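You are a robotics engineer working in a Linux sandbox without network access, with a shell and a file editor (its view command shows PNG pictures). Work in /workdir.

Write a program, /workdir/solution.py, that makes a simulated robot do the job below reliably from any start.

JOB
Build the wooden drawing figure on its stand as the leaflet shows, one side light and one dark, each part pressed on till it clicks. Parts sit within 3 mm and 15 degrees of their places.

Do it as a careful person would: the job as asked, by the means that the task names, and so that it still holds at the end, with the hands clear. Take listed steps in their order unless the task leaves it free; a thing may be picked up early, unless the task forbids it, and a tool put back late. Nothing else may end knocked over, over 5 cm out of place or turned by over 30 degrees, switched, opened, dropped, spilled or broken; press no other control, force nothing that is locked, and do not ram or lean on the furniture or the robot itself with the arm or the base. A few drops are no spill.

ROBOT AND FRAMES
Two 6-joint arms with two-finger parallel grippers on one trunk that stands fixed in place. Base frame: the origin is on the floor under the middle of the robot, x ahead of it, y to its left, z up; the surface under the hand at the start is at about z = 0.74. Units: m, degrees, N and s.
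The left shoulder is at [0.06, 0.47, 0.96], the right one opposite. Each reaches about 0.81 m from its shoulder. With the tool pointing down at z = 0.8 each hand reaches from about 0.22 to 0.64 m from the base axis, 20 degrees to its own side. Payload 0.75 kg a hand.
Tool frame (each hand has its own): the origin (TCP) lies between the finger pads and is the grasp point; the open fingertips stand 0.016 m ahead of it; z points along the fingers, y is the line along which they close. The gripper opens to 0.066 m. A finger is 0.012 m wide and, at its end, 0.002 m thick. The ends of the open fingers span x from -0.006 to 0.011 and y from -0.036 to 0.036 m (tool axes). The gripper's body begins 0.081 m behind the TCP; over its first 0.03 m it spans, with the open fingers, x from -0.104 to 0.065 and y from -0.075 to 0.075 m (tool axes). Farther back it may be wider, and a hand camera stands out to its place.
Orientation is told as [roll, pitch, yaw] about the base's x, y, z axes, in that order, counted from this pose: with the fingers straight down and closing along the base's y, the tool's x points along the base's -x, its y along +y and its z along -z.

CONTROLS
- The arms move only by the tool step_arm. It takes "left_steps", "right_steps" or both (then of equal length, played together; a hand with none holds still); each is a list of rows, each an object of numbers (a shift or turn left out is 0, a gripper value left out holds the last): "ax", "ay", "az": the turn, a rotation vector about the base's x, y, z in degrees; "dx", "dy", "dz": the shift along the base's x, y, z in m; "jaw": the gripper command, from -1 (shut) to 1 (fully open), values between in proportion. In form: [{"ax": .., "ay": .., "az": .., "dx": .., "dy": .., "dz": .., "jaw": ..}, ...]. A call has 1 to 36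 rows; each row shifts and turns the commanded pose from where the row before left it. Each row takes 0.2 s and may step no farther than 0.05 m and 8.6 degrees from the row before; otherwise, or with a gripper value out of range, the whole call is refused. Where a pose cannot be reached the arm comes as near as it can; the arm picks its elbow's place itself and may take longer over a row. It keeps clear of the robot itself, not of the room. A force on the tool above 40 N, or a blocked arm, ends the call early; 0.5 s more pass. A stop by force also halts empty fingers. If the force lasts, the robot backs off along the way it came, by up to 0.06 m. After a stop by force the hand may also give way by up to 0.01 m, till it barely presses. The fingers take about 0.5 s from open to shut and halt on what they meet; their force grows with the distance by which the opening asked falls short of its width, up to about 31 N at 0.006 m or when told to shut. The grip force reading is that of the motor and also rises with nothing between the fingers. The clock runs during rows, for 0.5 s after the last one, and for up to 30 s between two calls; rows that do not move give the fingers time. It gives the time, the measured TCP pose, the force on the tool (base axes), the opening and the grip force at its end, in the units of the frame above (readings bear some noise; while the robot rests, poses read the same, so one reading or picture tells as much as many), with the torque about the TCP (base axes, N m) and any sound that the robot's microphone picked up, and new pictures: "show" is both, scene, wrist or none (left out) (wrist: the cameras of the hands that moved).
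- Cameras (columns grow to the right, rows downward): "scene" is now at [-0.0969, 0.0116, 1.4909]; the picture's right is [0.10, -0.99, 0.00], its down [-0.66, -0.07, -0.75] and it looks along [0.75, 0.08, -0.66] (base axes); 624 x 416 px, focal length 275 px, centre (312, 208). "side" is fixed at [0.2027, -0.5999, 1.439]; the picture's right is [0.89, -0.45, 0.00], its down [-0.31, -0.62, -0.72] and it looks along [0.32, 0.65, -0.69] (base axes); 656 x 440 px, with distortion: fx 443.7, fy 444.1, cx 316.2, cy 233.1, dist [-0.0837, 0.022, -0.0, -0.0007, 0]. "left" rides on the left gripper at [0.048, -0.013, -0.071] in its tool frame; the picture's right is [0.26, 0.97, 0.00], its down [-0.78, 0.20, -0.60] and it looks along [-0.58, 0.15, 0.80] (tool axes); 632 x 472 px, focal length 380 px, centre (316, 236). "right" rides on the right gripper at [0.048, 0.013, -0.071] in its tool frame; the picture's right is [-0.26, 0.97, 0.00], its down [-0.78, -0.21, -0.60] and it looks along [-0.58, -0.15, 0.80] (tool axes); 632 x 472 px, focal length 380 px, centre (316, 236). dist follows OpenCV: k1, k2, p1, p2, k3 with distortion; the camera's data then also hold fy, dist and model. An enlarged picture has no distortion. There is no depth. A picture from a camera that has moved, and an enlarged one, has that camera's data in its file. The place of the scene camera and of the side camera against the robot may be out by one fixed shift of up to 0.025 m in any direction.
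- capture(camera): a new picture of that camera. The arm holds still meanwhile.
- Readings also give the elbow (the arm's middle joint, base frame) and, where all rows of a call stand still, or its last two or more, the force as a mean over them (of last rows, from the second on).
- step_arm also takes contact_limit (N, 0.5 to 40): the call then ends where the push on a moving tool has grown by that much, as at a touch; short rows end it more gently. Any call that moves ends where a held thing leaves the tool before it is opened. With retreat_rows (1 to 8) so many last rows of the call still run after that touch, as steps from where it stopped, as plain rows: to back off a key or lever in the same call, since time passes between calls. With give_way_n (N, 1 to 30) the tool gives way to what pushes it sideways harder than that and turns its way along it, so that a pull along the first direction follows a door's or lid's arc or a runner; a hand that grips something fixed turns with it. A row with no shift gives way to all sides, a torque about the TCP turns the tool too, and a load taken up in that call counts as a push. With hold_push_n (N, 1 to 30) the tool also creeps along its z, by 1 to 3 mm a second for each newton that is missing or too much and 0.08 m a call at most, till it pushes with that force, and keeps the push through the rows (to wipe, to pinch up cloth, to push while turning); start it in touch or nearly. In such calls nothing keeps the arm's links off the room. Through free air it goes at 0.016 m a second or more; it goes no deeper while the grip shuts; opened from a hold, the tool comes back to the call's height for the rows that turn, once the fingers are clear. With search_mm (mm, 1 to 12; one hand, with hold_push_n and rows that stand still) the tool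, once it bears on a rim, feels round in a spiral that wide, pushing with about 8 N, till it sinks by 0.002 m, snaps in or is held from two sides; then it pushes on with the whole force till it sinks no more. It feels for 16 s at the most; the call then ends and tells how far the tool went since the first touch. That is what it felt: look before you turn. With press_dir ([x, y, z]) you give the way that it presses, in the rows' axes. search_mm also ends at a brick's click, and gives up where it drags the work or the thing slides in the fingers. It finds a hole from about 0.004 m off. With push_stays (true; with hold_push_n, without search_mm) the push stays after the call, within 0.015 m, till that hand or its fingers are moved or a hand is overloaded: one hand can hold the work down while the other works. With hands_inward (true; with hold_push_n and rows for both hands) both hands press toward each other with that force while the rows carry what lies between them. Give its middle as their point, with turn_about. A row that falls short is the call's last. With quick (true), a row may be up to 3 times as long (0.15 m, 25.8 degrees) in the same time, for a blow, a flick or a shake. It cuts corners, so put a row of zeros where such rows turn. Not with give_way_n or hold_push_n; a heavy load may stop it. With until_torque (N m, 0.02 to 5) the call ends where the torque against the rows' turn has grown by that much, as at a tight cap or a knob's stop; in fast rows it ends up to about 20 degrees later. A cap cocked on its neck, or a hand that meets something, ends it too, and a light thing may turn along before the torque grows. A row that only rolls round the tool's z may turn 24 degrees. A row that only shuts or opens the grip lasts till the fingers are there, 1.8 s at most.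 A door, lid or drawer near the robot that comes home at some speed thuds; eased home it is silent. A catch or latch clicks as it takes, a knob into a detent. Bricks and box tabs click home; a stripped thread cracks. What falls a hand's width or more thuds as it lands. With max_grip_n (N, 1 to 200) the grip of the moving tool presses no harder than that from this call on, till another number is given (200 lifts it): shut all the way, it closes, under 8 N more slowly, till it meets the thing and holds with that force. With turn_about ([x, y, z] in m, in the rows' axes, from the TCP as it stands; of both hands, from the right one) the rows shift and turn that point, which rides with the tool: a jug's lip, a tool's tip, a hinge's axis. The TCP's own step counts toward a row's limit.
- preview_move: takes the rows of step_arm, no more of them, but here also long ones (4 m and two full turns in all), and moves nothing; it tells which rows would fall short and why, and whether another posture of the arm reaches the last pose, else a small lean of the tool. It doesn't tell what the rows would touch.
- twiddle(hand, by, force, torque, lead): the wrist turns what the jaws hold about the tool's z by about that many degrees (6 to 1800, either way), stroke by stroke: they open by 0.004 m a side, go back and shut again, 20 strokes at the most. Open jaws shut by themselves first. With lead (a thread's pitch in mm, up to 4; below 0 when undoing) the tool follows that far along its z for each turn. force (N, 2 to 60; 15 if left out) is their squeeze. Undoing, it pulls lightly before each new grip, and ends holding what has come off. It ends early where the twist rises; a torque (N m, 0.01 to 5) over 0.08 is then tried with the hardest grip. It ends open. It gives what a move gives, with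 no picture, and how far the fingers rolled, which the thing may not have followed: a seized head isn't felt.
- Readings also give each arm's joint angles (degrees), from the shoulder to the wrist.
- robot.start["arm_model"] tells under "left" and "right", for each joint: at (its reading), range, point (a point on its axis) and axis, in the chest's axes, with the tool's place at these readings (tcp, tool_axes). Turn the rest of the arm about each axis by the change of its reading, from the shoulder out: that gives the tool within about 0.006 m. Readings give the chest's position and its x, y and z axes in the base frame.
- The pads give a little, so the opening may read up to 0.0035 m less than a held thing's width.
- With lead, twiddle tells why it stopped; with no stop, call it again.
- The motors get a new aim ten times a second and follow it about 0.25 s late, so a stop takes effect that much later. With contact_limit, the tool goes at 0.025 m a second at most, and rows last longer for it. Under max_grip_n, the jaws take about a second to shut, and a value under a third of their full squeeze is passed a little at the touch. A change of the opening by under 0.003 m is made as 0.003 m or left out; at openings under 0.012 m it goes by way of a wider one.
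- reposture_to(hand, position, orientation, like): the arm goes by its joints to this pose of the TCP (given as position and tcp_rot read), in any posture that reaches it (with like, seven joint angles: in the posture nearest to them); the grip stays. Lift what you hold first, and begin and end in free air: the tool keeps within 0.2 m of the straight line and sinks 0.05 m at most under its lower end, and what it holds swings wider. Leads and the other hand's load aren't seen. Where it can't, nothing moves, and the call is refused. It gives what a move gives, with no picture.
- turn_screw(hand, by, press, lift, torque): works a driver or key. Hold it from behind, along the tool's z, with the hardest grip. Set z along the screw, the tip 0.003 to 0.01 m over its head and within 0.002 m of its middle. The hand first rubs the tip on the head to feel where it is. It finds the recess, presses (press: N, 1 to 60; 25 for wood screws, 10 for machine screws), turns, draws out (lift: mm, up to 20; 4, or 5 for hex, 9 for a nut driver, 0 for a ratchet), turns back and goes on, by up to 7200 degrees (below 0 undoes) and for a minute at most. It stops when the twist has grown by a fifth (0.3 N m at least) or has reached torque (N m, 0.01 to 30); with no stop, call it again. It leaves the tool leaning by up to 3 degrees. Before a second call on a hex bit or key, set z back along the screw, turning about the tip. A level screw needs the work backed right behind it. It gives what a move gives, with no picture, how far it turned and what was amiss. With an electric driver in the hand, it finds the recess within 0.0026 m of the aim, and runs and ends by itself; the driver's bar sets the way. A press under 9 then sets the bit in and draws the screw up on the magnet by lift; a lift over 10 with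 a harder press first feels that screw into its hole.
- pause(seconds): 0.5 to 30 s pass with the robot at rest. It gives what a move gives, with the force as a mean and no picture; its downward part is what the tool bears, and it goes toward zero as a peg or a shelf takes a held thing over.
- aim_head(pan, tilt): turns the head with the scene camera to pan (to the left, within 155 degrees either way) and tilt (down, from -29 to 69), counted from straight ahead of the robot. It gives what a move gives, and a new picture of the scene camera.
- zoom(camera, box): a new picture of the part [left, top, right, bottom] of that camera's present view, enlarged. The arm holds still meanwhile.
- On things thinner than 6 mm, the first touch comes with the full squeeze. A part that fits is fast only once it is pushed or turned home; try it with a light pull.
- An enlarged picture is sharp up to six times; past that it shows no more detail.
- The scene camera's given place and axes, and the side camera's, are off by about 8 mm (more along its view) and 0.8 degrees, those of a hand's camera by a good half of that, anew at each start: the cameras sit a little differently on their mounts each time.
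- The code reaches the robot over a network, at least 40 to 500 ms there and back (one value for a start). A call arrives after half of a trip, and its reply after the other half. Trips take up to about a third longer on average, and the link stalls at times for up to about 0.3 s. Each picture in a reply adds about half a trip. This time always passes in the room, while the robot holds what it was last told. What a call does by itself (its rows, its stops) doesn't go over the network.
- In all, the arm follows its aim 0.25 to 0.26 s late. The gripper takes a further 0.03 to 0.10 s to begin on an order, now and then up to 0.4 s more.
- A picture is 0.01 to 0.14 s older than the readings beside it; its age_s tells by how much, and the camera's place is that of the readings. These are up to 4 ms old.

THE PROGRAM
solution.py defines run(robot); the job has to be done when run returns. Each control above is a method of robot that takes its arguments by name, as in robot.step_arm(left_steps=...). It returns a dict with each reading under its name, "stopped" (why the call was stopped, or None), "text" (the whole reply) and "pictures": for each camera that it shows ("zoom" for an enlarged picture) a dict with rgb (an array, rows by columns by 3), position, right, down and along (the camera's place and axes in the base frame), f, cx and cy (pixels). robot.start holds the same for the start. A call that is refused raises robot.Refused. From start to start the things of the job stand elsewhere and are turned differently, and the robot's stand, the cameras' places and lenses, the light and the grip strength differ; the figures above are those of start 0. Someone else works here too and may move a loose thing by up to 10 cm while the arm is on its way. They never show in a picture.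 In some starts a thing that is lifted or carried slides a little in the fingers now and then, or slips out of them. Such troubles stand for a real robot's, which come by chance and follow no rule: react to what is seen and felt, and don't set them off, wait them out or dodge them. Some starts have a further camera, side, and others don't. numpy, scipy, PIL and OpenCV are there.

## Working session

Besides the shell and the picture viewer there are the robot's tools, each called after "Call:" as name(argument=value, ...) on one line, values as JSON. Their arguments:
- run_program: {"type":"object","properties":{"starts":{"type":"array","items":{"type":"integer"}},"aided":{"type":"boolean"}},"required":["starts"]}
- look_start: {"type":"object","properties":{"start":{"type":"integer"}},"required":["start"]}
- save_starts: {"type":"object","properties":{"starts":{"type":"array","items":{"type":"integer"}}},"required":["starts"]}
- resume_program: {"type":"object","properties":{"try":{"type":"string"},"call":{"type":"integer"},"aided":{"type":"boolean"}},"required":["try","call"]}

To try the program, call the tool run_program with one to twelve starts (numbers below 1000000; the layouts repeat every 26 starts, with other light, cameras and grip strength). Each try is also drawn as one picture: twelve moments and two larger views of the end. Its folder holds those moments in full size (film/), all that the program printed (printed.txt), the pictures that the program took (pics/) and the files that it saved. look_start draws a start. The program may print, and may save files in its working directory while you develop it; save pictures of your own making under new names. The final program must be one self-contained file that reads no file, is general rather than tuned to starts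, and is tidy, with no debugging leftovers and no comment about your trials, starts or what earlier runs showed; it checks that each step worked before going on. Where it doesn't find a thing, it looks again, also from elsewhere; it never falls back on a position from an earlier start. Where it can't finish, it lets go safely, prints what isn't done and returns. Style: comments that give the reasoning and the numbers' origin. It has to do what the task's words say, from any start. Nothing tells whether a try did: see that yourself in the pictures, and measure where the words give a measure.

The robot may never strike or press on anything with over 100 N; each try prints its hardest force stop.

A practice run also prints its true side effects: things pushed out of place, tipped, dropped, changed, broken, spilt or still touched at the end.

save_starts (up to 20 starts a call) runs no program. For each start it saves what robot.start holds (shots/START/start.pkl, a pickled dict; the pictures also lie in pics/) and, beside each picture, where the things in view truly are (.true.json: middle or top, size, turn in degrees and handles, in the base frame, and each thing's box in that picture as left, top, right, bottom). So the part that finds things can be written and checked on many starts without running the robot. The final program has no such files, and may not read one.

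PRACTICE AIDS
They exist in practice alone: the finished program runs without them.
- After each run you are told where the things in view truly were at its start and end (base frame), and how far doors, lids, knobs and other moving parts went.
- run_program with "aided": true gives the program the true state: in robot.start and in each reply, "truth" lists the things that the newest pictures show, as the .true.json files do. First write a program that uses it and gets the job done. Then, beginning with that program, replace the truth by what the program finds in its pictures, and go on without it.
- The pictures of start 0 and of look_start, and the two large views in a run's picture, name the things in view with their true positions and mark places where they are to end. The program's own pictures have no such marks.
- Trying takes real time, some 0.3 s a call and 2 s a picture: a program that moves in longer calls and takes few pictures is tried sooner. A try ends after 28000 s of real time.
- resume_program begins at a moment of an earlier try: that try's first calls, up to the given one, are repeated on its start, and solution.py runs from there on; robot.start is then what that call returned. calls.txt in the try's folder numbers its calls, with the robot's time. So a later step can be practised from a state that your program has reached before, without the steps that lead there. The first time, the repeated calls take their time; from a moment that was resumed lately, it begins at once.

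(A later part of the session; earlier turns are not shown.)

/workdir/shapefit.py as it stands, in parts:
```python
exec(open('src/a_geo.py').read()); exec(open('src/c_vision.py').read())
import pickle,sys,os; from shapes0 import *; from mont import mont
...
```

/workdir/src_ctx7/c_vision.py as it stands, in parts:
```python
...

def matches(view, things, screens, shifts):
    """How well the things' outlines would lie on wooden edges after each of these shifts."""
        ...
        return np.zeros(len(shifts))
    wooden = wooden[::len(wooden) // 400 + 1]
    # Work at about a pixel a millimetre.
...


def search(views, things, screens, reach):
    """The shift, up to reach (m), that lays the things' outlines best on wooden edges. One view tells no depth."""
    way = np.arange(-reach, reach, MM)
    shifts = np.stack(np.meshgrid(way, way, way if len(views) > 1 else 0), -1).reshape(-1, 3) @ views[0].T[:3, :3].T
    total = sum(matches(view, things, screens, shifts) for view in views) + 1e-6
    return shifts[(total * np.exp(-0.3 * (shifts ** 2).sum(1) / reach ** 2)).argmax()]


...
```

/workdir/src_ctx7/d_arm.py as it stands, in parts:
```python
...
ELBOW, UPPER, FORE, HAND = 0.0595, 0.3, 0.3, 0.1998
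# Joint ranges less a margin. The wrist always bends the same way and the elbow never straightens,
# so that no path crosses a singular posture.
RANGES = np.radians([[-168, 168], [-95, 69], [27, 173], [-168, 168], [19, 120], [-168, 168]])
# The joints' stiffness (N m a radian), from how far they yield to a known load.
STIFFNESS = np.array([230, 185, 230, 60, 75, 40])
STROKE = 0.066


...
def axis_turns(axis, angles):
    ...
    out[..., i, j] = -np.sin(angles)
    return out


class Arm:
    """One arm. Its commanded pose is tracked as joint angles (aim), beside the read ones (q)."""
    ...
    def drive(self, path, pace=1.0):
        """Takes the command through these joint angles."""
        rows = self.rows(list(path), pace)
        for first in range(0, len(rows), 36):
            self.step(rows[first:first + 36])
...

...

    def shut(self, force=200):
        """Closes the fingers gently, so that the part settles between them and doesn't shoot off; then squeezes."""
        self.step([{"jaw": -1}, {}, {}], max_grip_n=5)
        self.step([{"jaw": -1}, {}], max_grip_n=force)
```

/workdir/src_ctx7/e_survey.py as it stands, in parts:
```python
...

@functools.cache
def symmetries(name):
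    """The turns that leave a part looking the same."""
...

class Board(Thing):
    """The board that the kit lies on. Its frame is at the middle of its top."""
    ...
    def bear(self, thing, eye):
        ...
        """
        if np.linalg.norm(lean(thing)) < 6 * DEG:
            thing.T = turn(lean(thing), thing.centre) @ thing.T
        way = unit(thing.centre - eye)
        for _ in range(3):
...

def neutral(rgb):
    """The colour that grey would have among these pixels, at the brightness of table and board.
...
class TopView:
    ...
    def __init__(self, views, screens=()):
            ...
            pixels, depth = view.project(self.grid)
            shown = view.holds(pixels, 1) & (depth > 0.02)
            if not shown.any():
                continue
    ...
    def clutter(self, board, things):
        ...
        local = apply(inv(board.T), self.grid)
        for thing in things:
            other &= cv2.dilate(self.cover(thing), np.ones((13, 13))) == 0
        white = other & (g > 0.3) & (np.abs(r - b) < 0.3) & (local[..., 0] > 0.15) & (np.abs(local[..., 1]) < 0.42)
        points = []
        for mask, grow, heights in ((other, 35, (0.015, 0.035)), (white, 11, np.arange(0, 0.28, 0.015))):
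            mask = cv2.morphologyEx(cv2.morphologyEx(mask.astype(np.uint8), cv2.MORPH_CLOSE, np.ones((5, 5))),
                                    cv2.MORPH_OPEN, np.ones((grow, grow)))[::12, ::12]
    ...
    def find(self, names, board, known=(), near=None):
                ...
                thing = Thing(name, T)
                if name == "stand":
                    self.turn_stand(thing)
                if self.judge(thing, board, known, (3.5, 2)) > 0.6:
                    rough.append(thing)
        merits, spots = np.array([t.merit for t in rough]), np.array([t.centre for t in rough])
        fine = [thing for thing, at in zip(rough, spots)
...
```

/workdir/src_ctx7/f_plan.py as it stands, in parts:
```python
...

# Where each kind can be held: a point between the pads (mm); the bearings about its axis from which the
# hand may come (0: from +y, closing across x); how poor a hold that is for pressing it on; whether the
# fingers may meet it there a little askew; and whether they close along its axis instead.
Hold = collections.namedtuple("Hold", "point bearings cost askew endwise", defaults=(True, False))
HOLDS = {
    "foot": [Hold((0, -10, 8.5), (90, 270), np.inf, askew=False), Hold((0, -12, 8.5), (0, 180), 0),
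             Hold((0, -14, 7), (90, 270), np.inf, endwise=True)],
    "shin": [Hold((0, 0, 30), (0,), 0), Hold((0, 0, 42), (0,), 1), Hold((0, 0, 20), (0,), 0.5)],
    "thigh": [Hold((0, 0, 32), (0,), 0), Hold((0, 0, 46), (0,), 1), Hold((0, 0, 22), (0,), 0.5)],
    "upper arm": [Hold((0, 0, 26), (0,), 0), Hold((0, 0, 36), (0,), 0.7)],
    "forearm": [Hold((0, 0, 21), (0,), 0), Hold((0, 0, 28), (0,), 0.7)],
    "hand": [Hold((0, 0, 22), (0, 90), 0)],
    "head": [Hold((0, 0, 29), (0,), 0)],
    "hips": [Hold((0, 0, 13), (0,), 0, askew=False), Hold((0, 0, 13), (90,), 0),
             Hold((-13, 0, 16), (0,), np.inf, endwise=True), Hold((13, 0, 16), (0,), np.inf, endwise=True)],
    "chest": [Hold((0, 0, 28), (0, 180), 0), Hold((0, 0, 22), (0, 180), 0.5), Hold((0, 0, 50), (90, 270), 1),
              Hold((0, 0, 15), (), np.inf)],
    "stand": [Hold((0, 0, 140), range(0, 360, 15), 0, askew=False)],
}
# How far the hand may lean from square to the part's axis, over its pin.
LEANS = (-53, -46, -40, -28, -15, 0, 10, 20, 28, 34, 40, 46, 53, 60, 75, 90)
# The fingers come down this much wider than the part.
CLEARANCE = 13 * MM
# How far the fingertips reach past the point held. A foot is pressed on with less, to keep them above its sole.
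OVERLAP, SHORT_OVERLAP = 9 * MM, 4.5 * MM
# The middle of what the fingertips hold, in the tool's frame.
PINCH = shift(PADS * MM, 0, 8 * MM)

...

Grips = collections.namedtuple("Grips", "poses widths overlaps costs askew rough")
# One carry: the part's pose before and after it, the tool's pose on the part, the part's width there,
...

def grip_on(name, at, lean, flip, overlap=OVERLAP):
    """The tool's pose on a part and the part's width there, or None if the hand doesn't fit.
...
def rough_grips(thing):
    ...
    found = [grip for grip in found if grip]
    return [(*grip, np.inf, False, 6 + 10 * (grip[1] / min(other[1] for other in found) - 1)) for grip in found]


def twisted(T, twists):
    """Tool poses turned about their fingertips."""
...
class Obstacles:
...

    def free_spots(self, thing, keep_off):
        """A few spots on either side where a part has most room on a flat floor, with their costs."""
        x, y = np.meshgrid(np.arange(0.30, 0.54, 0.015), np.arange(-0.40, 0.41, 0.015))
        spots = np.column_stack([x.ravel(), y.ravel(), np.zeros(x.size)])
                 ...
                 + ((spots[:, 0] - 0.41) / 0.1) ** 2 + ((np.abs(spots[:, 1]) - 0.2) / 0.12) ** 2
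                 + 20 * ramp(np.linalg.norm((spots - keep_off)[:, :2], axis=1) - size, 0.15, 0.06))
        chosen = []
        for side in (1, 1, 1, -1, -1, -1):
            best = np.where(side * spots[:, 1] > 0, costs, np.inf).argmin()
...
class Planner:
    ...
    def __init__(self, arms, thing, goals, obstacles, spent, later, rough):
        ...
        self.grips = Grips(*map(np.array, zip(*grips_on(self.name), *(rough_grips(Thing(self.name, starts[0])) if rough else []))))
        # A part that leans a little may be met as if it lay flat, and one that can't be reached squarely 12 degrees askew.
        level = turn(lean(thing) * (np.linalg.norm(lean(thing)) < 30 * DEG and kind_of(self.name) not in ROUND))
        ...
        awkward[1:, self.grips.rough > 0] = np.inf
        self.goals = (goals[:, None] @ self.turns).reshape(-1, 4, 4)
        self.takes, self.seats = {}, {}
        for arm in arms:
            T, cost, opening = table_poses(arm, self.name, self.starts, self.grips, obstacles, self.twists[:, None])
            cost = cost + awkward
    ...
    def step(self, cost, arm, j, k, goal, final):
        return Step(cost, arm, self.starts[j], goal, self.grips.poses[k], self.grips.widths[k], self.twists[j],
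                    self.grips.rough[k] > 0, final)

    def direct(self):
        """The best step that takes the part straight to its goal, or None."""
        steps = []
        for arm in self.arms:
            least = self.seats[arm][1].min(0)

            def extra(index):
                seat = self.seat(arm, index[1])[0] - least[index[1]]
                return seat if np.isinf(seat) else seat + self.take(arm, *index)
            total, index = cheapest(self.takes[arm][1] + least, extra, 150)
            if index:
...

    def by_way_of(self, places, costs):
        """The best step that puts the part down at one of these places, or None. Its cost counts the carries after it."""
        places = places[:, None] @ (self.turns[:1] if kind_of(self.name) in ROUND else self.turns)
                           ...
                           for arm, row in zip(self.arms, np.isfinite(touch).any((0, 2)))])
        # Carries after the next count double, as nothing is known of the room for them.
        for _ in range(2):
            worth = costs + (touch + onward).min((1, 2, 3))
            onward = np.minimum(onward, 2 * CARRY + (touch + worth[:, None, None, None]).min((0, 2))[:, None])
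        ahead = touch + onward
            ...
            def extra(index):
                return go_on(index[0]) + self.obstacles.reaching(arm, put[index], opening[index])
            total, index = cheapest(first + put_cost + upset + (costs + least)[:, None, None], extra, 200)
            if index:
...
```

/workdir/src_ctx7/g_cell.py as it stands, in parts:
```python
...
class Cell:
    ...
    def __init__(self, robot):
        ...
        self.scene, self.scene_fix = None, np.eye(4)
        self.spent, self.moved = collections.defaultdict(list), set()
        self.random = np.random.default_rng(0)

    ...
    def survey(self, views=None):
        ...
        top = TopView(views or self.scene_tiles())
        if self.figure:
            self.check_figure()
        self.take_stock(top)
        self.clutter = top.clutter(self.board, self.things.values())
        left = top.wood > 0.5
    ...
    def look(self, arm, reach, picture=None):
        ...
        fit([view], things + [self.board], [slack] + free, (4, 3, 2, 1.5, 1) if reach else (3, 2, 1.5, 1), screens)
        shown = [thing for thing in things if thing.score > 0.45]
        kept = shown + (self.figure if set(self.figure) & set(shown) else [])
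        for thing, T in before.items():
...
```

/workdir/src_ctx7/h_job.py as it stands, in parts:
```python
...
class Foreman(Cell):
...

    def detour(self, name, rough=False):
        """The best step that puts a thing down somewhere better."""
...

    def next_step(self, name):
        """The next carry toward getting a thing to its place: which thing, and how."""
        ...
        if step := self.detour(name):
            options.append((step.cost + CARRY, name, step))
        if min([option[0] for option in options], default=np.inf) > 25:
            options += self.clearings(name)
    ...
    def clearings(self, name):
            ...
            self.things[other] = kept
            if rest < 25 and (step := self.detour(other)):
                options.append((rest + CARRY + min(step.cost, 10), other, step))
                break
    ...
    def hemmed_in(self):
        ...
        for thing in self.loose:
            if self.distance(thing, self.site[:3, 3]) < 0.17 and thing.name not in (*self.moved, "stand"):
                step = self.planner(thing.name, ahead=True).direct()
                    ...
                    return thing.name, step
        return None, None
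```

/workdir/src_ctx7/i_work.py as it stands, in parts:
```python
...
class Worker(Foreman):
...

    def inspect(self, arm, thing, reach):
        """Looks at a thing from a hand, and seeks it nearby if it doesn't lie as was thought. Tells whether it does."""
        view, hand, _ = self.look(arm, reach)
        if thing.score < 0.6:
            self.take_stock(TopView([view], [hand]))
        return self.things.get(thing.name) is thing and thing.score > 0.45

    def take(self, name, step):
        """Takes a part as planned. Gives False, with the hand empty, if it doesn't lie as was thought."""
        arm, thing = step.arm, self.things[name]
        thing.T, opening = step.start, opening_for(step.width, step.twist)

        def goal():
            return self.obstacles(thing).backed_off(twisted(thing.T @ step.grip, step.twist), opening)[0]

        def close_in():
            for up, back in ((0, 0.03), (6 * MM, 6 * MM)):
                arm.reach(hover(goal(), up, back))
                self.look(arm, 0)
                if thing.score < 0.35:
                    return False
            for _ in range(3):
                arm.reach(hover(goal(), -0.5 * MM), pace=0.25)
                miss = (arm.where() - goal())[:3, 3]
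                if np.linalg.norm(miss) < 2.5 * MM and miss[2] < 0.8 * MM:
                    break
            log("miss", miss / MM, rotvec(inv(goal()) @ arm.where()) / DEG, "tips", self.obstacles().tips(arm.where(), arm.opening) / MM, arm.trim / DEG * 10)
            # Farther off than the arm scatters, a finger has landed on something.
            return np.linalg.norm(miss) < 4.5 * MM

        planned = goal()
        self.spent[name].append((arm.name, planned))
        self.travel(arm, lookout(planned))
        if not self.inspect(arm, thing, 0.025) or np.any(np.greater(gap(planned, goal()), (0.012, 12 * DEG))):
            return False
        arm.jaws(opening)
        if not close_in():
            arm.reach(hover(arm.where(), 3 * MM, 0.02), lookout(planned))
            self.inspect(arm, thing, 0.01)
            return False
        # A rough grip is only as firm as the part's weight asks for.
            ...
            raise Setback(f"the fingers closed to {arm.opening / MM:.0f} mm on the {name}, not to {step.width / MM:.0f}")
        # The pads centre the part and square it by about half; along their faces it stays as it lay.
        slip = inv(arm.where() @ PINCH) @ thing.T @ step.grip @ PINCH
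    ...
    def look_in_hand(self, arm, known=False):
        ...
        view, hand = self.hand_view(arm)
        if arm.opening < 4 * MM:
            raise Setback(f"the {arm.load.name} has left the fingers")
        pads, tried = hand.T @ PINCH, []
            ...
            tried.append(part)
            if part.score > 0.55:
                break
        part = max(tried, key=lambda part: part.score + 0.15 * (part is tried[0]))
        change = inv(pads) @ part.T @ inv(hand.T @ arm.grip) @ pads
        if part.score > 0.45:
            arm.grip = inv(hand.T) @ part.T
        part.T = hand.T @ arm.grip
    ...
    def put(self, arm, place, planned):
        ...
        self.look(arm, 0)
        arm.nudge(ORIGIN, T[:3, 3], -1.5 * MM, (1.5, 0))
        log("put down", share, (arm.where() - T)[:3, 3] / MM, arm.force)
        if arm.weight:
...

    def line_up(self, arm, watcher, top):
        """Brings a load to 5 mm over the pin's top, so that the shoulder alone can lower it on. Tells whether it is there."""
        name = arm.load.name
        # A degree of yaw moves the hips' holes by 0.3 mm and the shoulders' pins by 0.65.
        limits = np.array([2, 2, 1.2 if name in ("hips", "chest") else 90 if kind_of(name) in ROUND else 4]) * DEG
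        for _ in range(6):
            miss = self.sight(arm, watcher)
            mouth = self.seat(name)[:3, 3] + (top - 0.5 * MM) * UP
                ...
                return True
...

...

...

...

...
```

```bash
cd /workdir && cp -r src src_ctx8 && cat > p1.py <<'EOF'
from sub import *
# ---- holds and twists
between('f_plan.py', '# Where each kind can be held', '# How far the hand may lean', '''# Where each kind can be held: a point between the pads (mm); the bearings about its axis from which the
# hand may come (0: from +y, closing across x); how poor a hold that is for pressing it on; by how many
# degrees the fingers may close askew; how far their tips reach past the point (mm); and whether they
# close along its axis instead.
Hold = collections.namedtuple("Hold", "point bearings cost play overlap endwise", defaults=(13, 9, False))
# Wood slips on the pads at about 17 degrees. An oval that is held across its width flips unless it is met squarely.
TOUCHY = 4.5
HOLDS = {
    # A foot is pressed on with a short grip, which keeps the tips above its sole.
    "foot": [Hold((0, -10, 8.5), (90, 270), np.inf, 5), Hold((0, -12, 8.5), (0, 180), np.inf),
             Hold((0, -12, 8.5), (0, 180), 0, overlap=4.5), Hold((0, -14, 7), (90, 270), np.inf, endwise=True)],
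    "shin": [Hold((0, 0, 30), (0,), 0), Hold((0, 0, 42), (0,), 1), Hold((0, 0, 20), (0,), 0.5)],
    "thigh": [Hold((0, 0, 32), (0,), 0), Hold((0, 0, 46), (0,), 1), Hold((0, 0, 22), (0,), 0.5)],
    "upper arm": [Hold((0, 0, 26), (0,), 0), Hold((0, 0, 36), (0,), 0.7)],
    "forearm": [Hold((0, 0, 21), (0,), 0), Hold((0, 0, 28), (0,), 0.7)],
    "hand": [Hold((0, 0, 22), (0,), 0, TOUCHY), Hold((0, 0, 22), (90,), 0)],
    "head": [Hold((0, 0, 29), (0,), 0)],
    "hips": [Hold((0, 0, 9), (0,), 0, TOUCHY, 13), Hold((0, 0, 13), (90,), 0),
             Hold((-13, 0, 16), (0,), np.inf, endwise=True), Hold((13, 0, 16), (0,), np.inf, endwise=True)],
    # The chest's flanks taper by 14 degrees, which leaves little friction for pressing.
    "chest": [Hold((0, 0, 28), (0, 180), 10, TOUCHY, 13), Hold((0, 0, 22), (0, 180), 10.5, TOUCHY, 13),
              Hold((0, 0, 50), (90, 270), 1), Hold((0, 0, 15), (), np.inf)],
    "stand": [Hold((0, 0, 120), range(0, 360, 15), 0, 5), Hold((0, 0, 140), range(0, 360, 15), 1, 5)],
}
# The ways in which the fingers may meet a part askew: the share of its lean that they ignore, and a yaw (degrees).
TWISTS = [(0, 0), (0.5, 0), (1, 0), (0, 4), (0, -4), (1, 12), (1, -12)]
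''')
between('f_plan.py', '# How far the fingertips reach past the point held', '# The middle of what', '')
between('f_plan.py', 'Grips = collections', '@functools.cache\ndef skin', '''Grips = collections.namedtuple("Grips", "poses widths overlaps costs plays rough")
# One carry: the part's pose before and after it, the tool's pose on the part, the part's width there,
# and how the fingers meet it (one of the twists).
Step = collections.namedtuple("Step", "cost arm start goal grip width twist touchy rough final")


''')
sub('f_plan.py', 'def grip_on(name, at, lean, flip, overlap=OVERLAP):', 'def grip_on(name, at, lean, flip, overlap=9 * MM):')
between('f_plan.py', '''            if name == "stand":
                pressing''', '    return out\n\n\ndef rough', '''            if name == "stand":
                pressing = hold.cost + ((lean - 70) / 30) ** 2 if lean > 20 else np.inf
            if (hold.overlap >= 9 or pressing < np.inf) and (grip := grip_on(name, at, lean, flip, hold.overlap * MM)):
                out.append((*grip, pressing, hold.play, 0))
''')
sub('f_plan.py', 'return [(*grip, np.inf, False, 6 +', 'return [(*grip, np.inf, 0, 6 +')
sub('f_plan.py', '''def twisted(T, twists):''', '''def twist_on(thing, share, yaw):
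    """The turn (base axes) of one of the twists."""
    leaning = lean(thing)
    return rz(yaw * DEG) @ turn(leaning * share * (np.linalg.norm(leaning) < 30 * DEG))


def twisted(T, twists):''')
between('f_plan.py', '        # A part that leans a little may be met', '        self.goals = ', '''        twists = [twist for twist in TWISTS if twist[0] == 0 or twist[1] or kind_of(self.name) not in ROUND]
        self.twists, self.starts = np.repeat(twists, len(starts), 0), np.tile(starts, (len(twists), 1, 1))
        turns = np.repeat([twist_on(thing, *twist) for twist in twists], len(starts), 0)
        closing = (self.starts[:, None] @ self.grips.poses)[..., :3, 1]
        askew = np.arccos(np.clip(np.einsum("jki,jil,jkl->jk", closing, turns[:, :3, :3], closing), -1, 1)) / DEG
        awkward = np.where(askew < self.grips.plays + 0.01, askew / 3 + 0.3 * self.twists.any(1)[:, None], np.inf) + self.grips.rough
        awkward[1:, self.grips.rough > 0] = np.inf
''')
sub('f_plan.py', 'obstacles, self.twists[:, None])', 'obstacles, turns[:, None])')
sub('f_plan.py', '''self.grips.widths[k], self.twists[j],
                    self.grips.rough[k] > 0, final)''', '''self.grips.widths[k], self.twists[j],
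                    self.grips.plays[k] == TOUCHY, self.grips.rough[k] > 0, final)

    def sway(self, arm, j, k, end):
        """The cost of how far the stand tilts on its way to the tool's pose end: tilted, it spins round its rod."""
        if self.name != "stand":
            return 0
        ends = arm.joints(np.array([self.takes[arm][0][j, k], end]), anyhow=True)
        ups = (arm.tool(np.linspace(*ends, 7)) @ inv(self.grips.poses[k]))[:, 2, 2]
        return (np.arccos(min(ups.min(), 1)) / (8 * DEG)) ** 2''')
between('f_plan.py', '''                seat = self.seat(arm, index[1])[0] - least''', '            total, index = cheapest(self.takes', '''                seat, goal = self.seat(arm, index[1])
                if np.isinf(seat):
                    return seat
                return seat - least[index[1]] + self.take(arm, *index) + self.sway(arm, *index, goal @ self.grips.poses[index[1]])
''')
sub('f_plan.py', '''    def by_way_of(self, places, costs):
        """The best step that puts the part down at one of these places, or None. Its cost counts the carries after it."""''',
'''    def by_way_of(self, places, costs, doubt):
        """The best step that puts the part down at one of these places, or None.

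        Its cost counts the carries after it. Those after the next count by the doubt, as nothing is known of the room for them.
        """''')
sub('f_plan.py', '''        # Carries after the next count double, as nothing is known of the room for them.
''', '')
sub('f_plan.py', 'np.minimum(onward, 2 * CARRY + (touch', 'np.minimum(onward, doubt * CARRY + (touch')
sub('f_plan.py', '''                return go_on(index[0]) + self.obstacles.reaching(arm, put[index], opening[index])
''', '''                return (go_on(index[0]) + self.obstacles.reaching(arm, put[index], opening[index])
                        + self.sway(arm, best[index[2]], index[2], put[index]))
''')
between('f_plan.py', '    def free_spots(', '        x, y = np.meshgrid(np.arange(0.30', '''    def free_spots(self, thing, keep_off, count=3):
        """That many spots on either side where a part has most room on a flat floor, away from some points; with their costs."""
''')
sub('f_plan.py', '20 * ramp(np.linalg.norm((spots - keep_off)[:, :2], axis=1) - size, 0.15, 0.06))', '20 * ramp(KDTree(np.array(keep_off)[:, :2]).query(spots[:, :2])[0] - size, 0.15, 0.06))')
sub('f_plan.py', 'for side in (1, 1, 1, -1, -1, -1):', 'for side in [1, -1] * count:')

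# ---- job
between('h_job.py', '    def detour(', '    def next_step', '''    def detour(self, name, keep_off=(), rough=False):
        """The best step that puts a thing down somewhere better. The oftener it was moved, the wider the search."""
        plan, kind = self.planner(name, rough=rough), kind_of(name)
        if name == "stand":
            spots, ways = [(self.site[:3, 3], 0)], [np.eye(4)]
        else:
            # Slim parts would topple if they were stood up.
            spots = plan.obstacles.free_spots(plan.thing, [self.site[:3, 3], *keep_off], 3 + 2 * min(self.moved[name], 2))
            ways = RESTS[name][:None if kind in ("foot", "hips", "chest") else -1]
        options = [(shift(*spot) @ rz(yaw * DEG) @ way, cost + (2 if kind == "chest" and way[2, 2] > 0.9 else 0))
                   for spot, cost in spots for way in ways for yaw in range(0, 360, 30)]
        step = plan.by_way_of(*map(np.array, zip(*options)), 2 + self.moved[name]) if options else None
        if (step is None or step.cost > 30) and not rough and name != "stand":
            return self.detour(name, keep_off, rough=True)
        return step

''')
sub('h_job.py', '''            options.append((step.cost + CARRY, name, step))
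        if min(''', '''            options.append((step.cost + CARRY * max(1, self.moved[name]), name, step))
        if min(''')
sub('h_job.py', '''            if rest < 25 and (step := self.detour(other)):
                options.append((rest + CARRY + min(step.cost, 10), other, step))''', '''            if rest < 25 and (step := self.detour(other, [thing.centre])):
                options.append((rest + CARRY * (1 + self.moved[other]) + min(step.cost, 10), other, step))''')
between('h_job.py', '            if self.distance(thing, self.site[:3, 3]) < 0.17', '        return None, None', '''            if self.distance(thing, self.site[:3, 3]) < 0.17 and thing.name not in (*+self.moved, *self.in_reach, "stand"):
                step = self.planner(thing.name, ahead=True).direct()
                if step and step.cost < 2 * CARRY:
                    self.in_reach.add(thing.name)
                elif step := self.detour(thing.name):
                    return thing.name, step
''')
sub('g_cell.py', '''        self.spent, self.moved = collections.defaultdict(list), set()
''', '''        # By name: the grips tried on a thing where it lies, and how often it was put down. Names of
        # the parts that will stay in reach beside the figure, and of those that the last survey missed.
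        self.spent, self.moved = collections.defaultdict(list), collections.Counter()
        self.in_reach, self.lost = set(), set()
''')

# ---- facets
sub('e_survey.py', '''class Board(Thing):''', '''def facets(thing):
    """The poses near its own in which a thing may rest. An oval doesn't lie flat, but rolled by 8.2 degrees either way."""
    flat = turn(lean(thing), thing.centre) @ thing.T
    return [flat @ rz(roll * DEG) for roll in ((-8.2, 8.2) if kind_of(thing.name) in OVAL and flat[2, 2] < 0.8 else (0,))]


class Board(Thing):''')
sub('e_survey.py', '''        if np.linalg.norm(lean(thing)) < 6 * DEG:
            thing.T = turn(lean(thing), thing.centre) @ thing.T
''', '''        thing.T = next((T for T in facets(thing) if gap(T, thing.T)[1] < 6 * DEG), thing.T)
''')
sub('e_survey.py', '''            shown = view.holds(pixels, 1) & (depth > 0.02)
''', '''            # Rays flatter than 22 degrees smear what stands on the table over what lies behind it.
            shown = view.holds(pixels, 1) & (depth > 0.02) & (unit(self.eye - self.grid)[..., 2] > np.sin(22 * DEG))
''')
sub('e_survey.py', '''def neutral(rgb):''', '''def tell_facet(view, thing, screens):
    """Lays an oval on the facet that fits its outline better. Fitted freely, it tends to stay halfway."""
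    for T in facets(thing):
        guess = Thing(thing.name, T)
        fit([view], [guess], [Slack([guess], shift(*guess.centre), (2, 2, 1), (0.5, 0.5, 4))], (2, 1.5, 1, 1), screens)
        guess.merit = guess.score + 0.03 * (gap(T, thing.T)[1] < 5 * DEG)
        yield guess


def neutral(rgb):''')
between('e_survey.py', 'def tell_facet', 'def neutral', '''def tell_facet(view, thing, screens):
    """Lays an oval on the facet that fits its outline better. Fitted freely, it tends to stay halfway."""
    guesses = [Thing(thing.name, T) for T in facets(thing)]
    for guess in guesses:
        fit([view], [guess], [Slack([guess], shift(*guess.centre), (2, 2, 1), (0.5, 0.5, 4))], (2, 1.5, 1, 1), screens)
    best = max(guesses, key=lambda guess: guess.score + 0.03 * (gap(guess.T, thing.T)[1] < 5 * DEG))
    if best.score > thing.score - 0.05:
        thing.T, thing.score = best.T, best.score


''')
sub('g_cell.py', '''        shown = [thing for thing in things if thing.score > 0.45]
''', '''        for thing in things:
            if (len(facets(thing)) > 1 and thing.seen > 20 and view.project(thing.centre)[1] < 0.22
                    and np.linalg.norm(lean(thing)) < 18 * DEG):
                tell_facet(view, thing, [*screens, *(other for other in things if other is not thing)])
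        shown = [thing for thing in things if thing.score > 0.45]
''')

# ---- survey
sub('g_cell.py', '''        if self.figure:
            self.check_figure()
        self.take_stock(top)
''', '''        if len(self.built) > 1:
            self.check_figure()
        else:
            # A bare stand is sought anew, as its outline alone doesn't tell its turn.
            self.built.clear()
            self.things.pop("stand", None)
        self.take_stock(top)
        self.lost = set(self.missing)
''')

# ---- search
between('c_vision.py', 'def matches(', '    wooden = wooden[::len', '''def matches(line, wooden, shifts):
    """How well these points of an outline would lie on wooden edges after each of these shifts."""
    view = line.view
''')
between('c_vision.py', '    way = np.arange(-reach, reach, MM)', '    return shifts[(total', '''    lines = [Outline(view, things, screens) for view in views]
    lines = [(line, wooden) for line in lines if len(wooden := np.flatnonzero(np.isin(line.stuff, ("light", "dark")))) >= 15]
    if not lines:
        return np.zeros(3)
    way = np.arange(-reach, reach, MM)
    shifts = np.stack(np.meshgrid(way, way, way if len(lines) > 1 else 0), -1).reshape(-1, 3) @ lines[0][0].view.T[:3, :3].T
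    total = sum(matches(*line, shifts) for line in lines) + 1e-6
''')

# ---- arm
between('d_arm.py', '# Joint ranges less a margin', "# The joints' stiffness", '''# The joints' limits, and the ranges used in plans. In these the wrist always bends the same way and
# the elbow never straightens, so that no path crosses a singular posture.
LIMITS = np.radians([[-175, 175], [-104, 70], [2, 178], [-175, 175], [-105, 126], [-175, 175]])
RANGES = np.radians([[-168, 168], [-95, 69], [27, 173], [-168, 168], [19, 120], [-168, 168]])
''')
sub('d_arm.py', '''        rows = self.rows(list(path), pace)
''', '''        path = list(np.clip(path, LIMITS[:, 0] + 0.3 * DEG, LIMITS[:, 1] - 0.3 * DEG))
        rows = self.rows(path, pace)
''')
sub('d_arm.py', 'STROKE = 0.066\n', '''# The widest opening, and the one under which the fingers are empty (the rod is 5 mm thick).
STROKE, EMPTY = 0.066, 2.5 * MM
''')
between('d_arm.py', '    def shut(', None, '''    def shut(self, force=200):
        """Closes the fingers with this force. Under 8 N they go slowly, so that a part settles between them."""
        self.step([{"jaw": -1}, {}] + [{}] * (force < 8), max_grip_n=force)
''')
EOF
python3 p1.py && grep -n "OVERLAP\|\.askew)\|moved" src/*.py | grep -v "self.askew\|arm.askew"
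```

```text
src/f_plan.py:440:        # A part may be moved just to get it out of the way, while its own seat is still blocked.
src/g_cell.py:25:        self.spent, self.moved = collections.defaultdict(list), collections.Counter()
src/h_job.py:48:        """The best step that puts a thing down somewhere better. The oftener it was moved, the wider the search."""
src/h_job.py:54:            spots = plan.obstacles.free_spots(plan.thing, [self.site[:3, 3], *keep_off], 3 + 2 * min(self.moved[name], 2))
src/h_job.py:58:        step = plan.by_way_of(*map(np.array, zip(*options)), 2 + self.moved[name]) if options else None
src/h_job.py:74:            options.append((step.cost + CARRY * max(1, self.moved[name]), name, step))
src/h_job.py:93:                options.append((rest + CARRY * (1 + self.moved[other]) + min(step.cost, 10), other, step))
src/h_job.py:100:            if self.distance(thing, self.site[:3, 3]) < 0.17 and thing.name not in (*+self.moved, *self.in_reach, "stand"):
src/i_work.py:325:            self.moved.add(other)
```

```bash
cd /workdir && cat > p2.py <<'EOF'
from sub import *
sub('f_plan.py', 'turn(leaning * share * (np.linalg.norm(leaning) < 30 * DEG))', 'turn(leaning * share * (np.linalg.norm(leaning) < 30 * DEG and kind_of(thing.name) not in ROUND))')
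between('i_work.py', '    def inspect(', '        # The pads centre the part', '''    def inspect(self, arm, thing, reach):
        """Looks at a thing from a hand, and seeks it nearby if it doesn't lie as was thought. Tells whether it does."""
        view, hand, _ = self.look(arm, reach)
        if thing.score < 0.6:
            self.take_stock(TopView([view], [hand]))
        if self.things.get(thing.name) is thing and thing.score < 0.45:
            del self.things[thing.name]
        return self.things.get(thing.name) is thing

    def take(self, name, step):
        """Takes a part as planned. Gives False, with the hand empty, if it doesn't lie as was thought."""
        arm, thing = step.arm, self.things[name]
        thing.T, opening = step.start, opening_for(step.width, twist_on(thing, *step.twist))

        def goal():
            return self.obstacles(thing).backed_off(twisted(thing.T @ step.grip, twist_on(thing, *step.twist)), opening)[0]

        def close_in():
            for up, back in ((0, 0.03), (6 * MM, 6 * MM)):
                arm.reach(hover(goal(), up, back))
                self.look(arm, 0)
                if thing.score < 0.35:
                    return False
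            for _ in range(3):
                arm.reach(hover(goal(), -0.5 * MM), pace=0.25)
                miss = (arm.where() - goal())[:3, 3]
                if np.linalg.norm(miss) < 2.5 * MM and miss[2] < 0.8 * MM:
                    break
            log("miss", miss / MM, rotvec(inv(goal()) @ arm.where()) / DEG, "tips", self.obstacles().tips(arm.where(), arm.opening) / MM, "lean", lean(thing) / DEG)
            # Farther off than the arm scatters, a finger has landed on something.
            return np.linalg.norm(miss) < 4.5 * MM

        def squeeze(force, under, over):
            """Tells whether the fingers halt within these bounds of the part's width. A rough grip may turn the part."""
            arm.shut(force)
            log("closed", force, arm.opening / MM, step.width / MM)
            # The chest's flanks slip by 2 mm before they hold.
            least = 0 if step.rough else step.width - under - 2 * MM * (step.touchy and name == "chest")
            if max(least, EMPTY) < arm.opening < step.width + over:
                return True
            arm.jaws(max(opening, min(arm.opening + 9 * MM, STROKE)))
            return False

        planned = goal()
        self.spent[name].append((arm.name, planned))
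        self.park(self.other(arm))
        arm.jaws(opening)
        self.go(arm, lookout(planned))
        if not self.inspect(arm, thing, 0.025) or np.any(np.greater(gap(planned, goal()), (0.012, 12 * DEG))):
            return False
        # Squeezed hard, a part that isn't held squarely shoots off; so the grip is tried gently first,
        # and doubtful grips are only as firm as the part's weight asks for. The pads give by up to 3.5 mm.
        heavy = name in ("hips", "chest")
        force = (14 if heavy else 8) if step.rough else (16 if step.final else 12) if step.touchy else 200
        if not (close_in() and squeeze(5, 2.6 * MM, np.inf) and squeeze(force, 4 * MM, 4.5 * MM)):
            arm.reach(hover(arm.where(), 3 * MM, 0.02), lookout(planned))
            self.inspect(arm, thing, 0.01)
            return False
''')
sub('i_work.py', '''        if arm.opening < 4 * MM:
            raise''', '''        if arm.opening < EMPTY:
            raise''')
sub('i_work.py', 'if arm.load and arm.opening < 4 * MM:', 'if arm.load and arm.opening < EMPTY:')
sub('i_work.py', '            if part.score > 0.55:\n', '            if part.score > (0.55 if doubt == 1 else 0.42):\n')
sub('i_work.py', '''        if part.score > 0.45:
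            arm.grip = inv''', '''        if part.score > 0.42:
            arm.grip = inv''')
sub('i_work.py', '''        arm.nudge(ORIGIN, T[:3, 3], -1.5 * MM, (1.5, 0))
''', '''        # If the arm has stayed well short already, the load has met something.
        if (arm.where() - T)[2, 3] < 0.012 + 9 * MM:
            arm.nudge(ORIGIN, T[:3, 3], -1.5 * MM, (1.5, 0))
''')
between('i_work.py', '    def line_up(', '    def mount(', '''    def line_up(self, arm, watcher, top):
        """Brings a load to 5 mm over the pin's top, so that the shoulder alone can lower it on.

        Every correction scatters anew, so each round asks for less. The pin's rounded end makes up for the rest.
        """
        name = arm.load.name
        # A degree of yaw moves the hips' holes by 0.3 mm and the shoulders' pins by 0.65.
        limits = np.array([2, 2, 1.2 if name in ("hips", "chest") else 90 if kind_of(name) in ROUND else 4]) * DEG
        for lenience in (1, 1.25, 1.6, 2, 2.5):
            askew = (np.abs(rotvec(self.sight(arm, watcher))) > lenience * limits).any()
            at, mouth = arm.grip[:3, 3], self.seat(name)[:3, 3] + (top - 0.5 * MM) * UP
            before = apply(arm.where(), at)
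            if askew:
                arm.reach(self.seated(arm, top + 7 * MM), pace=0.25)
            elif arm.nudge(at, mouth, 5 * MM, (0.65, 3)):
                return
            settled = arm.settle(at, mouth, 5 * MM, (0.45, 2.5))
            moved = np.linalg.norm((apply(arm.where(), at) - before)[:2])
            log("settled", settled, askew, moved / MM)
            # Over a small correction the readings can be trusted without another look.
            if settled and not askew and moved < 1.2 * MM * lenience:
                return

    def insert(self, arm, watcher):
        """Lowers a load onto its pin."""
        name, owed = arm.load.name, self.unlatched()
        # The rod meets the hips 2 mm before the pins do.
        top = (PIN + 2 * (name == "hips")) * MM
        for _ in range(4):
            arm.reach(self.seated(arm, top + 0.01), pace=0.25)
            arm.settle(arm.grip[:3, 3], self.seat(name)[:3, 3] + top * UP, 6 * MM, (1, 3))
            self.line_up(arm, watcher, top)
            seat = self.seat(name)[:3, 3]
            arm.nudge(arm.grip[:3, 3], seat + (top - 0.5 * MM) * UP, -3 * MM, (9, 0))
            log("dip", (inv(self.seat(name)) @ arm.where() @ arm.grip)[:3, 3] / MM, arm.force)
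            arm.nudge(arm.grip[:3, 3], seat, 0, (0.8, 0))
            log("down", (inv(self.seat(name)) @ arm.where() @ arm.grip)[:3, 3] / MM, arm.force)
            # On the pin's rounded end the part may stick by friction; a light push frees it.
            if (arm.where() @ arm.grip)[2, 3] > seat[2] + 3.5 * MM:
                self.push(arm, [3])
            if self.unlatched() < owed:
                return
            miss = self.sight(arm, watcher)
            # Part way down it may jam if it is tilted. On the hole's rim it stays higher, and aside.
            if 3.5 * MM < miss[2, 3] < 6.2 * MM and angle(miss[:3, 2], UP) > 2 * DEG:
                arm.reach(self.seated(arm), pace=0.25)
            if miss[2, 3] < 6.2 * MM or miss[2, 3] < 7 * MM and np.linalg.norm(miss[:2, 3]) < 1.2 * MM:
                return
            arm.reach(hover(arm.where(), 0.01), pace=0.25)
        raise Setback(f"the {name} doesn't find its pin")

''')
sub('i_work.py', '''        self.travel(arm, entry(T[index]))
''', '''        self.travel(arm, entry(T[index]))
        self.look(arm, 0.03)
''')
between('i_work.py', '''        self.insert(arm, watcher)
        owed''', '            T = max(part.T @ symmetries', '''        owed = self.unlatched()
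        self.insert(arm, watcher)
        arm.shut()
        for again in range(3):
            self.press(arm)
            if self.unlatched() >= owed and (again == 2 or self.sight(arm, watcher)[2, 3] > 5 * MM):
                raise Setback(f"the {name} doesn't click")
            part = self.release(arm)
            arm.reach(arm.where() @ shift(0, 0, -0.025))
            if self.unlatched() <= (owed if again else 0) or again == 2:
                break
            # It hasn't snapped, or something has popped. A fresh grip leaves it straight on its pin.
''')
sub('i_work.py', '''            arm.shut()
            arm.load = self''', '''            arm.shut(5)
            arm.shut()
            arm.load = self''')
between('i_work.py', '    def press(', '    def advance', '''    def push(self, arm, forces):
        """Pushes a load straight down with one force after the other, till no joint is left to snap."""
        down, at = np.array([0, 1, 0, 0, 0, 0]), arm.grip[:3, 3]
        q = arm.q.copy()
        q[1] += (self.seat(arm.load.name)[2, 3] - apply(arm.where(), at)[2]) / arm.slopes(q, at)[2, 1]
        for force in forces:
            if self.unlatched() < 0:
                break
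            arm.drive([q + arm.lag(q, down) + force * arm.thrust(q, at)])
            log("push", force, (inv(self.seat(arm.load.name)) @ arm.where() @ arm.grip)[:3, 3] / MM, arm.force, arm.opening / MM)

    def press(self, arm):
        """Pushes a load down till it snaps; that takes 5 to 8 N. Ends with a light push."""
        self.push(arm, (3, 6, 9, 12, 15))
        arm.drive([arm.q + arm.lag(arm.q, 0) + 3 * arm.thrust(arm.q, arm.grip[:3, 3])])
        log("eased", (inv(self.seat(arm.load.name)) @ arm.where() @ arm.grip)[:3, 3] / MM, arm.force)

''')
sub('i_work.py', '''        name = self.to_do[0]
        if name not in self.things:
            self.survey()
        if name''', '''        self.lost &= set(self.missing)
        if self.lost != set(self.missing):
            self.survey()
        name = self.to_do[0]
        if name''')
sub('i_work.py', 'rotvec(step.twist) / DEG, (step.goal', 'step.twist, step.touchy, (step.goal')
sub('i_work.py', '''            self.moved.add(other)
''', '''            self.moved[other] += 1
            if other == "stand":
                self.survey()
''')
sub('i_work.py', 'free_spots(arm.load, self.site[:3, 3])', 'free_spots(arm.load, [self.site[:3, 3]])')
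sub('i_work.py', 'tries[self.to_do[0]] < 24', 'tries[self.to_do[0]] < 45')
EOF
python3 p2.py && sed -i "s/'~%.0f'%abs(rotvec(st.twist)\[2\]\/DEG) if abs(rotvec(st.twist)\[2\])>.1 else ''/'~%g,%g'%tuple(st.twist) if st.twist.any() else ''/; s/c.moved.add(nm)/c.moved[nm]+=1/" t1.py && export OMP_NUM_THREADS=1 && (python3 t1.py 1 2 4 5 7 > o1.txt 2>&1 & python3 t1.py 10 11 12 14 16 > o2.txt 2>&1; wait; cat o1.txt o2.txt)
```

```text
1 48s [0.46 0.02] 30 lifo~1,12:r27>(0.40,-0.21,l) lifo:r13>(0.42,-0.20,u) lifo:r8 dafo:r20>(0.42,-0.20,l) dafo:r8>(0.42,-0.20,u) dafo:r7 Hch:r33>(0.37,-0.35,l) lish:l2>(0.42,0.25,l) lish:l0 dash:r0 lith:l0 dath:r0 hi:l2 ch:r40>(0.37,-0.35,l) ch:r46>(0.39,-0.38,l) ch:r47>(0.37,-0.35,l) ch:r47>(0.39,-0.38,l) ch:r47>(0.37,-0.35,l) ch:r47>(0.39,-0.38,l) ch:r47>(0.37,-0.35,l) ch:r47>(0.39,-0.38,l) LOOP he:l0 liupar:l0 daupar:r0 lifa:l0 dafa:r2 liha:l22>(0.41,0.23,lR22) liha:l5 daha~0.5,0:r10
2 33s [ 0.43 -0.  ] 23 Hdath:r5>(0.36,-0.28,l) Hch:l12>(0.44,0.22,u) Hdafa:l2>(0.32,0.16,l) Hdafo:r12>(0.41,-0.31,u) st~1,0:r4 lifo:l15>(0.30,-0.16,u) lifo:r10 dafo:r8 lish:l0 dash:r1 lith:l1 dath:r0 hi:l4>(0.30,0.30,l) hi:l2 ch:l5 he:l0 liupar:l0>(0.43,0.22,l) liupar:l0 daupar:l11 lifa:l2 dafa:r1 liha:l7 daha~1,0:r6
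4 29s [0.46 0.07] 20 lifo:l8>(0.36,0.23,u) lifo:l6 dafo:r20>(0.39,-0.15,l) dafo~0,-4:r11>(0.52,-0.17,u) dafo:r6 Hliupar:r10>(0.43,-0.16,l) lish:l0 dash:r0 lith:l0 dath:r0 hi~0,4:l10 ch:r12 he:l0 liupar:l3 daupar:r1 lifa:l0 dafa:r1 liha~0.5,0:l8 daha:l28>(0.40,-0.16,lR35) daha:r6
5 35s [ 0.47 -0.03] 22 Hhi:r5>(0.39,-0.26,l) Hdafo:r13>(0.52,-0.30,u) Hch:r36>(0.42,-0.43,l) st:r2 lifo:r22>(0.37,-0.18,l) lifo:r11>(0.35,-0.17,u) lifo:r10 dafo:r11 lish:l1 dash:r0 lith:l0 dath:r0 hi:r2 ch:r11>(0.51,-0.25,u) ch:r2 he:l0 liupar:l7 daupar:r0 lifa:l0 dafa:r3 liha:l5 daha:r11
7 11s [0.38 0.01] 20 st:r0 lifo:r20>(0.40,-0.20,l) lifo:r10>(0.51,-0.13,u) lifo:r7 dafo:r14>(0.51,-0.13,u) dafo:r5 lish:l0 dash:r1 lith:l0 dath:r1 hi:r5 ch:r11>(0.39,-0.20,u) ch:r3 he:l0 liupar:l5 daupar:r0 lifa:l0 dafa:r0 liha~0,-4:l10 daha~0.5,0:r8
10 25s [0.43 0.03] 24 Hch:r41>(0.42,0.08,l) Hhi:l3>(0.40,0.22,l) ch:l27>(0.49,0.19,l) st~1,0:l8 lifo:l20>(0.41,0.28,l) lifo:l10>(0.41,0.30,u) lifo:l6 dafo:r14>(0.52,-0.17,u) dafo:r9 lish:l0 dash:r1 lith:l1 dath:r0 hi:l2 he:l2>(0.33,0.26,l) ch:l10>(0.51,0.23,u) ch:l2 he:l0 liupar:l0 daupar:r4 lifa:l1 dafa:r0 liha:l5 daha~1,0:r8
11 43s [0.48 0.02] 30 Hch:r52>(0.41,-0.34,lR45) Hhi:l23>(0.46,0.30,lR57) Hdafo:l21>(0.42,0.23,l) Hlifo~1,0:l20>(0.54,0.21,u) st:l2 lifo:l10 dafo:l12>(0.40,0.22,u) dafo:l10 lish:l1 dash:r1 lith:l0 dath:r0 hi:l2 ch:r38>(0.42,-0.34,l) ch:r44>(0.42,-0.34,l) ch:r46>(0.41,-0.28,l) ch:r46>(0.41,-0.28,l) ch:r46>(0.41,-0.28,l) ch:r46>(0.41,-0.28,l) ch:r46>(0.41,-0.28,l) ch:r46>(0.41,-0.28,l) LOOP he:l0 liupar:l1 daupar:r0 lifa:l1 dafa:r3 liha:l7>(0.41,0.18,l) liha:l5 daha~0.5,0:r11
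12 43s [0.38 0.02] 22 Hdash:r0>(0.42,-0.26,l) Hdafa:r1>(0.49,-0.25,l) Hdafo:l21>(0.44,0.26,l) Hlifo:l15>(0.37,0.26,u) Hch:r13>(0.33,-0.29,l) st:l2 lifo:l7 dafo:l13>(0.44,0.27,u) dafo:l10 lish:l0 dash:r0 lith:l10 dath:l15 hi:l2 ch:r12 he:l0 liupar:l0 daupar:l10 lifa:l10 dafa:r0 liha:l3 daha:r6
14 34s [ 0.45 -0.  ] 28 Hlifo:l22>(0.47,0.17,l) st:l1 lifo:l8>(0.47,0.18,u) lifo:l5 dafo:r13>(0.42,-0.25,u) dafo:r10 lish:l0 dash:r0 lith:l0 dath:r1 hi:r3 ch:r40>(0.30,-0.24,l) ch:r40>(0.30,-0.24,l) ch:r46>(0.27,-0.20,l) ch:r46>(0.27,-0.20,l) ch:r46>(0.27,-0.20,l) ch:r46>(0.27,-0.20,l) ch:r46>(0.27,-0.20,l) ch:r46>(0.27,-0.20,l) LOOP he:l0 liupar:l4 daupar:r1 lifa:l6 dafa:r2 liha:l6 daha:r23>(0.41,-0.16,lR35) daha:r5
16 42s [0.46 0.03] 28 lifo:l22>(0.35,0.16,l) lifo:l11>(0.36,0.16,u) lifo:l7 dafo:r16>(0.46,-0.19,u) dafo:r9 Hch:r41>(0.41,-0.37,l) lish:l0 dash:r2 lith:l0 dath:r1 hi:l4>(0.43,0.26,l) hi:l1 daha:r15>(0.48,-0.16,l) ch:r40>(0.36,-0.32,l) ch:r46>(0.36,-0.34,l) ch:r47>(0.36,-0.36,l) ch:r47>(0.36,-0.36,l) ch:r47>(0.36,-0.36,l) ch:r47>(0.36,-0.36,l) ch:r47>(0.36,-0.36,l) LOOP he:l0 liupar:l0 daupar:r0 lifa:l1 dafa:r0 liha:l6 daha:r5
```

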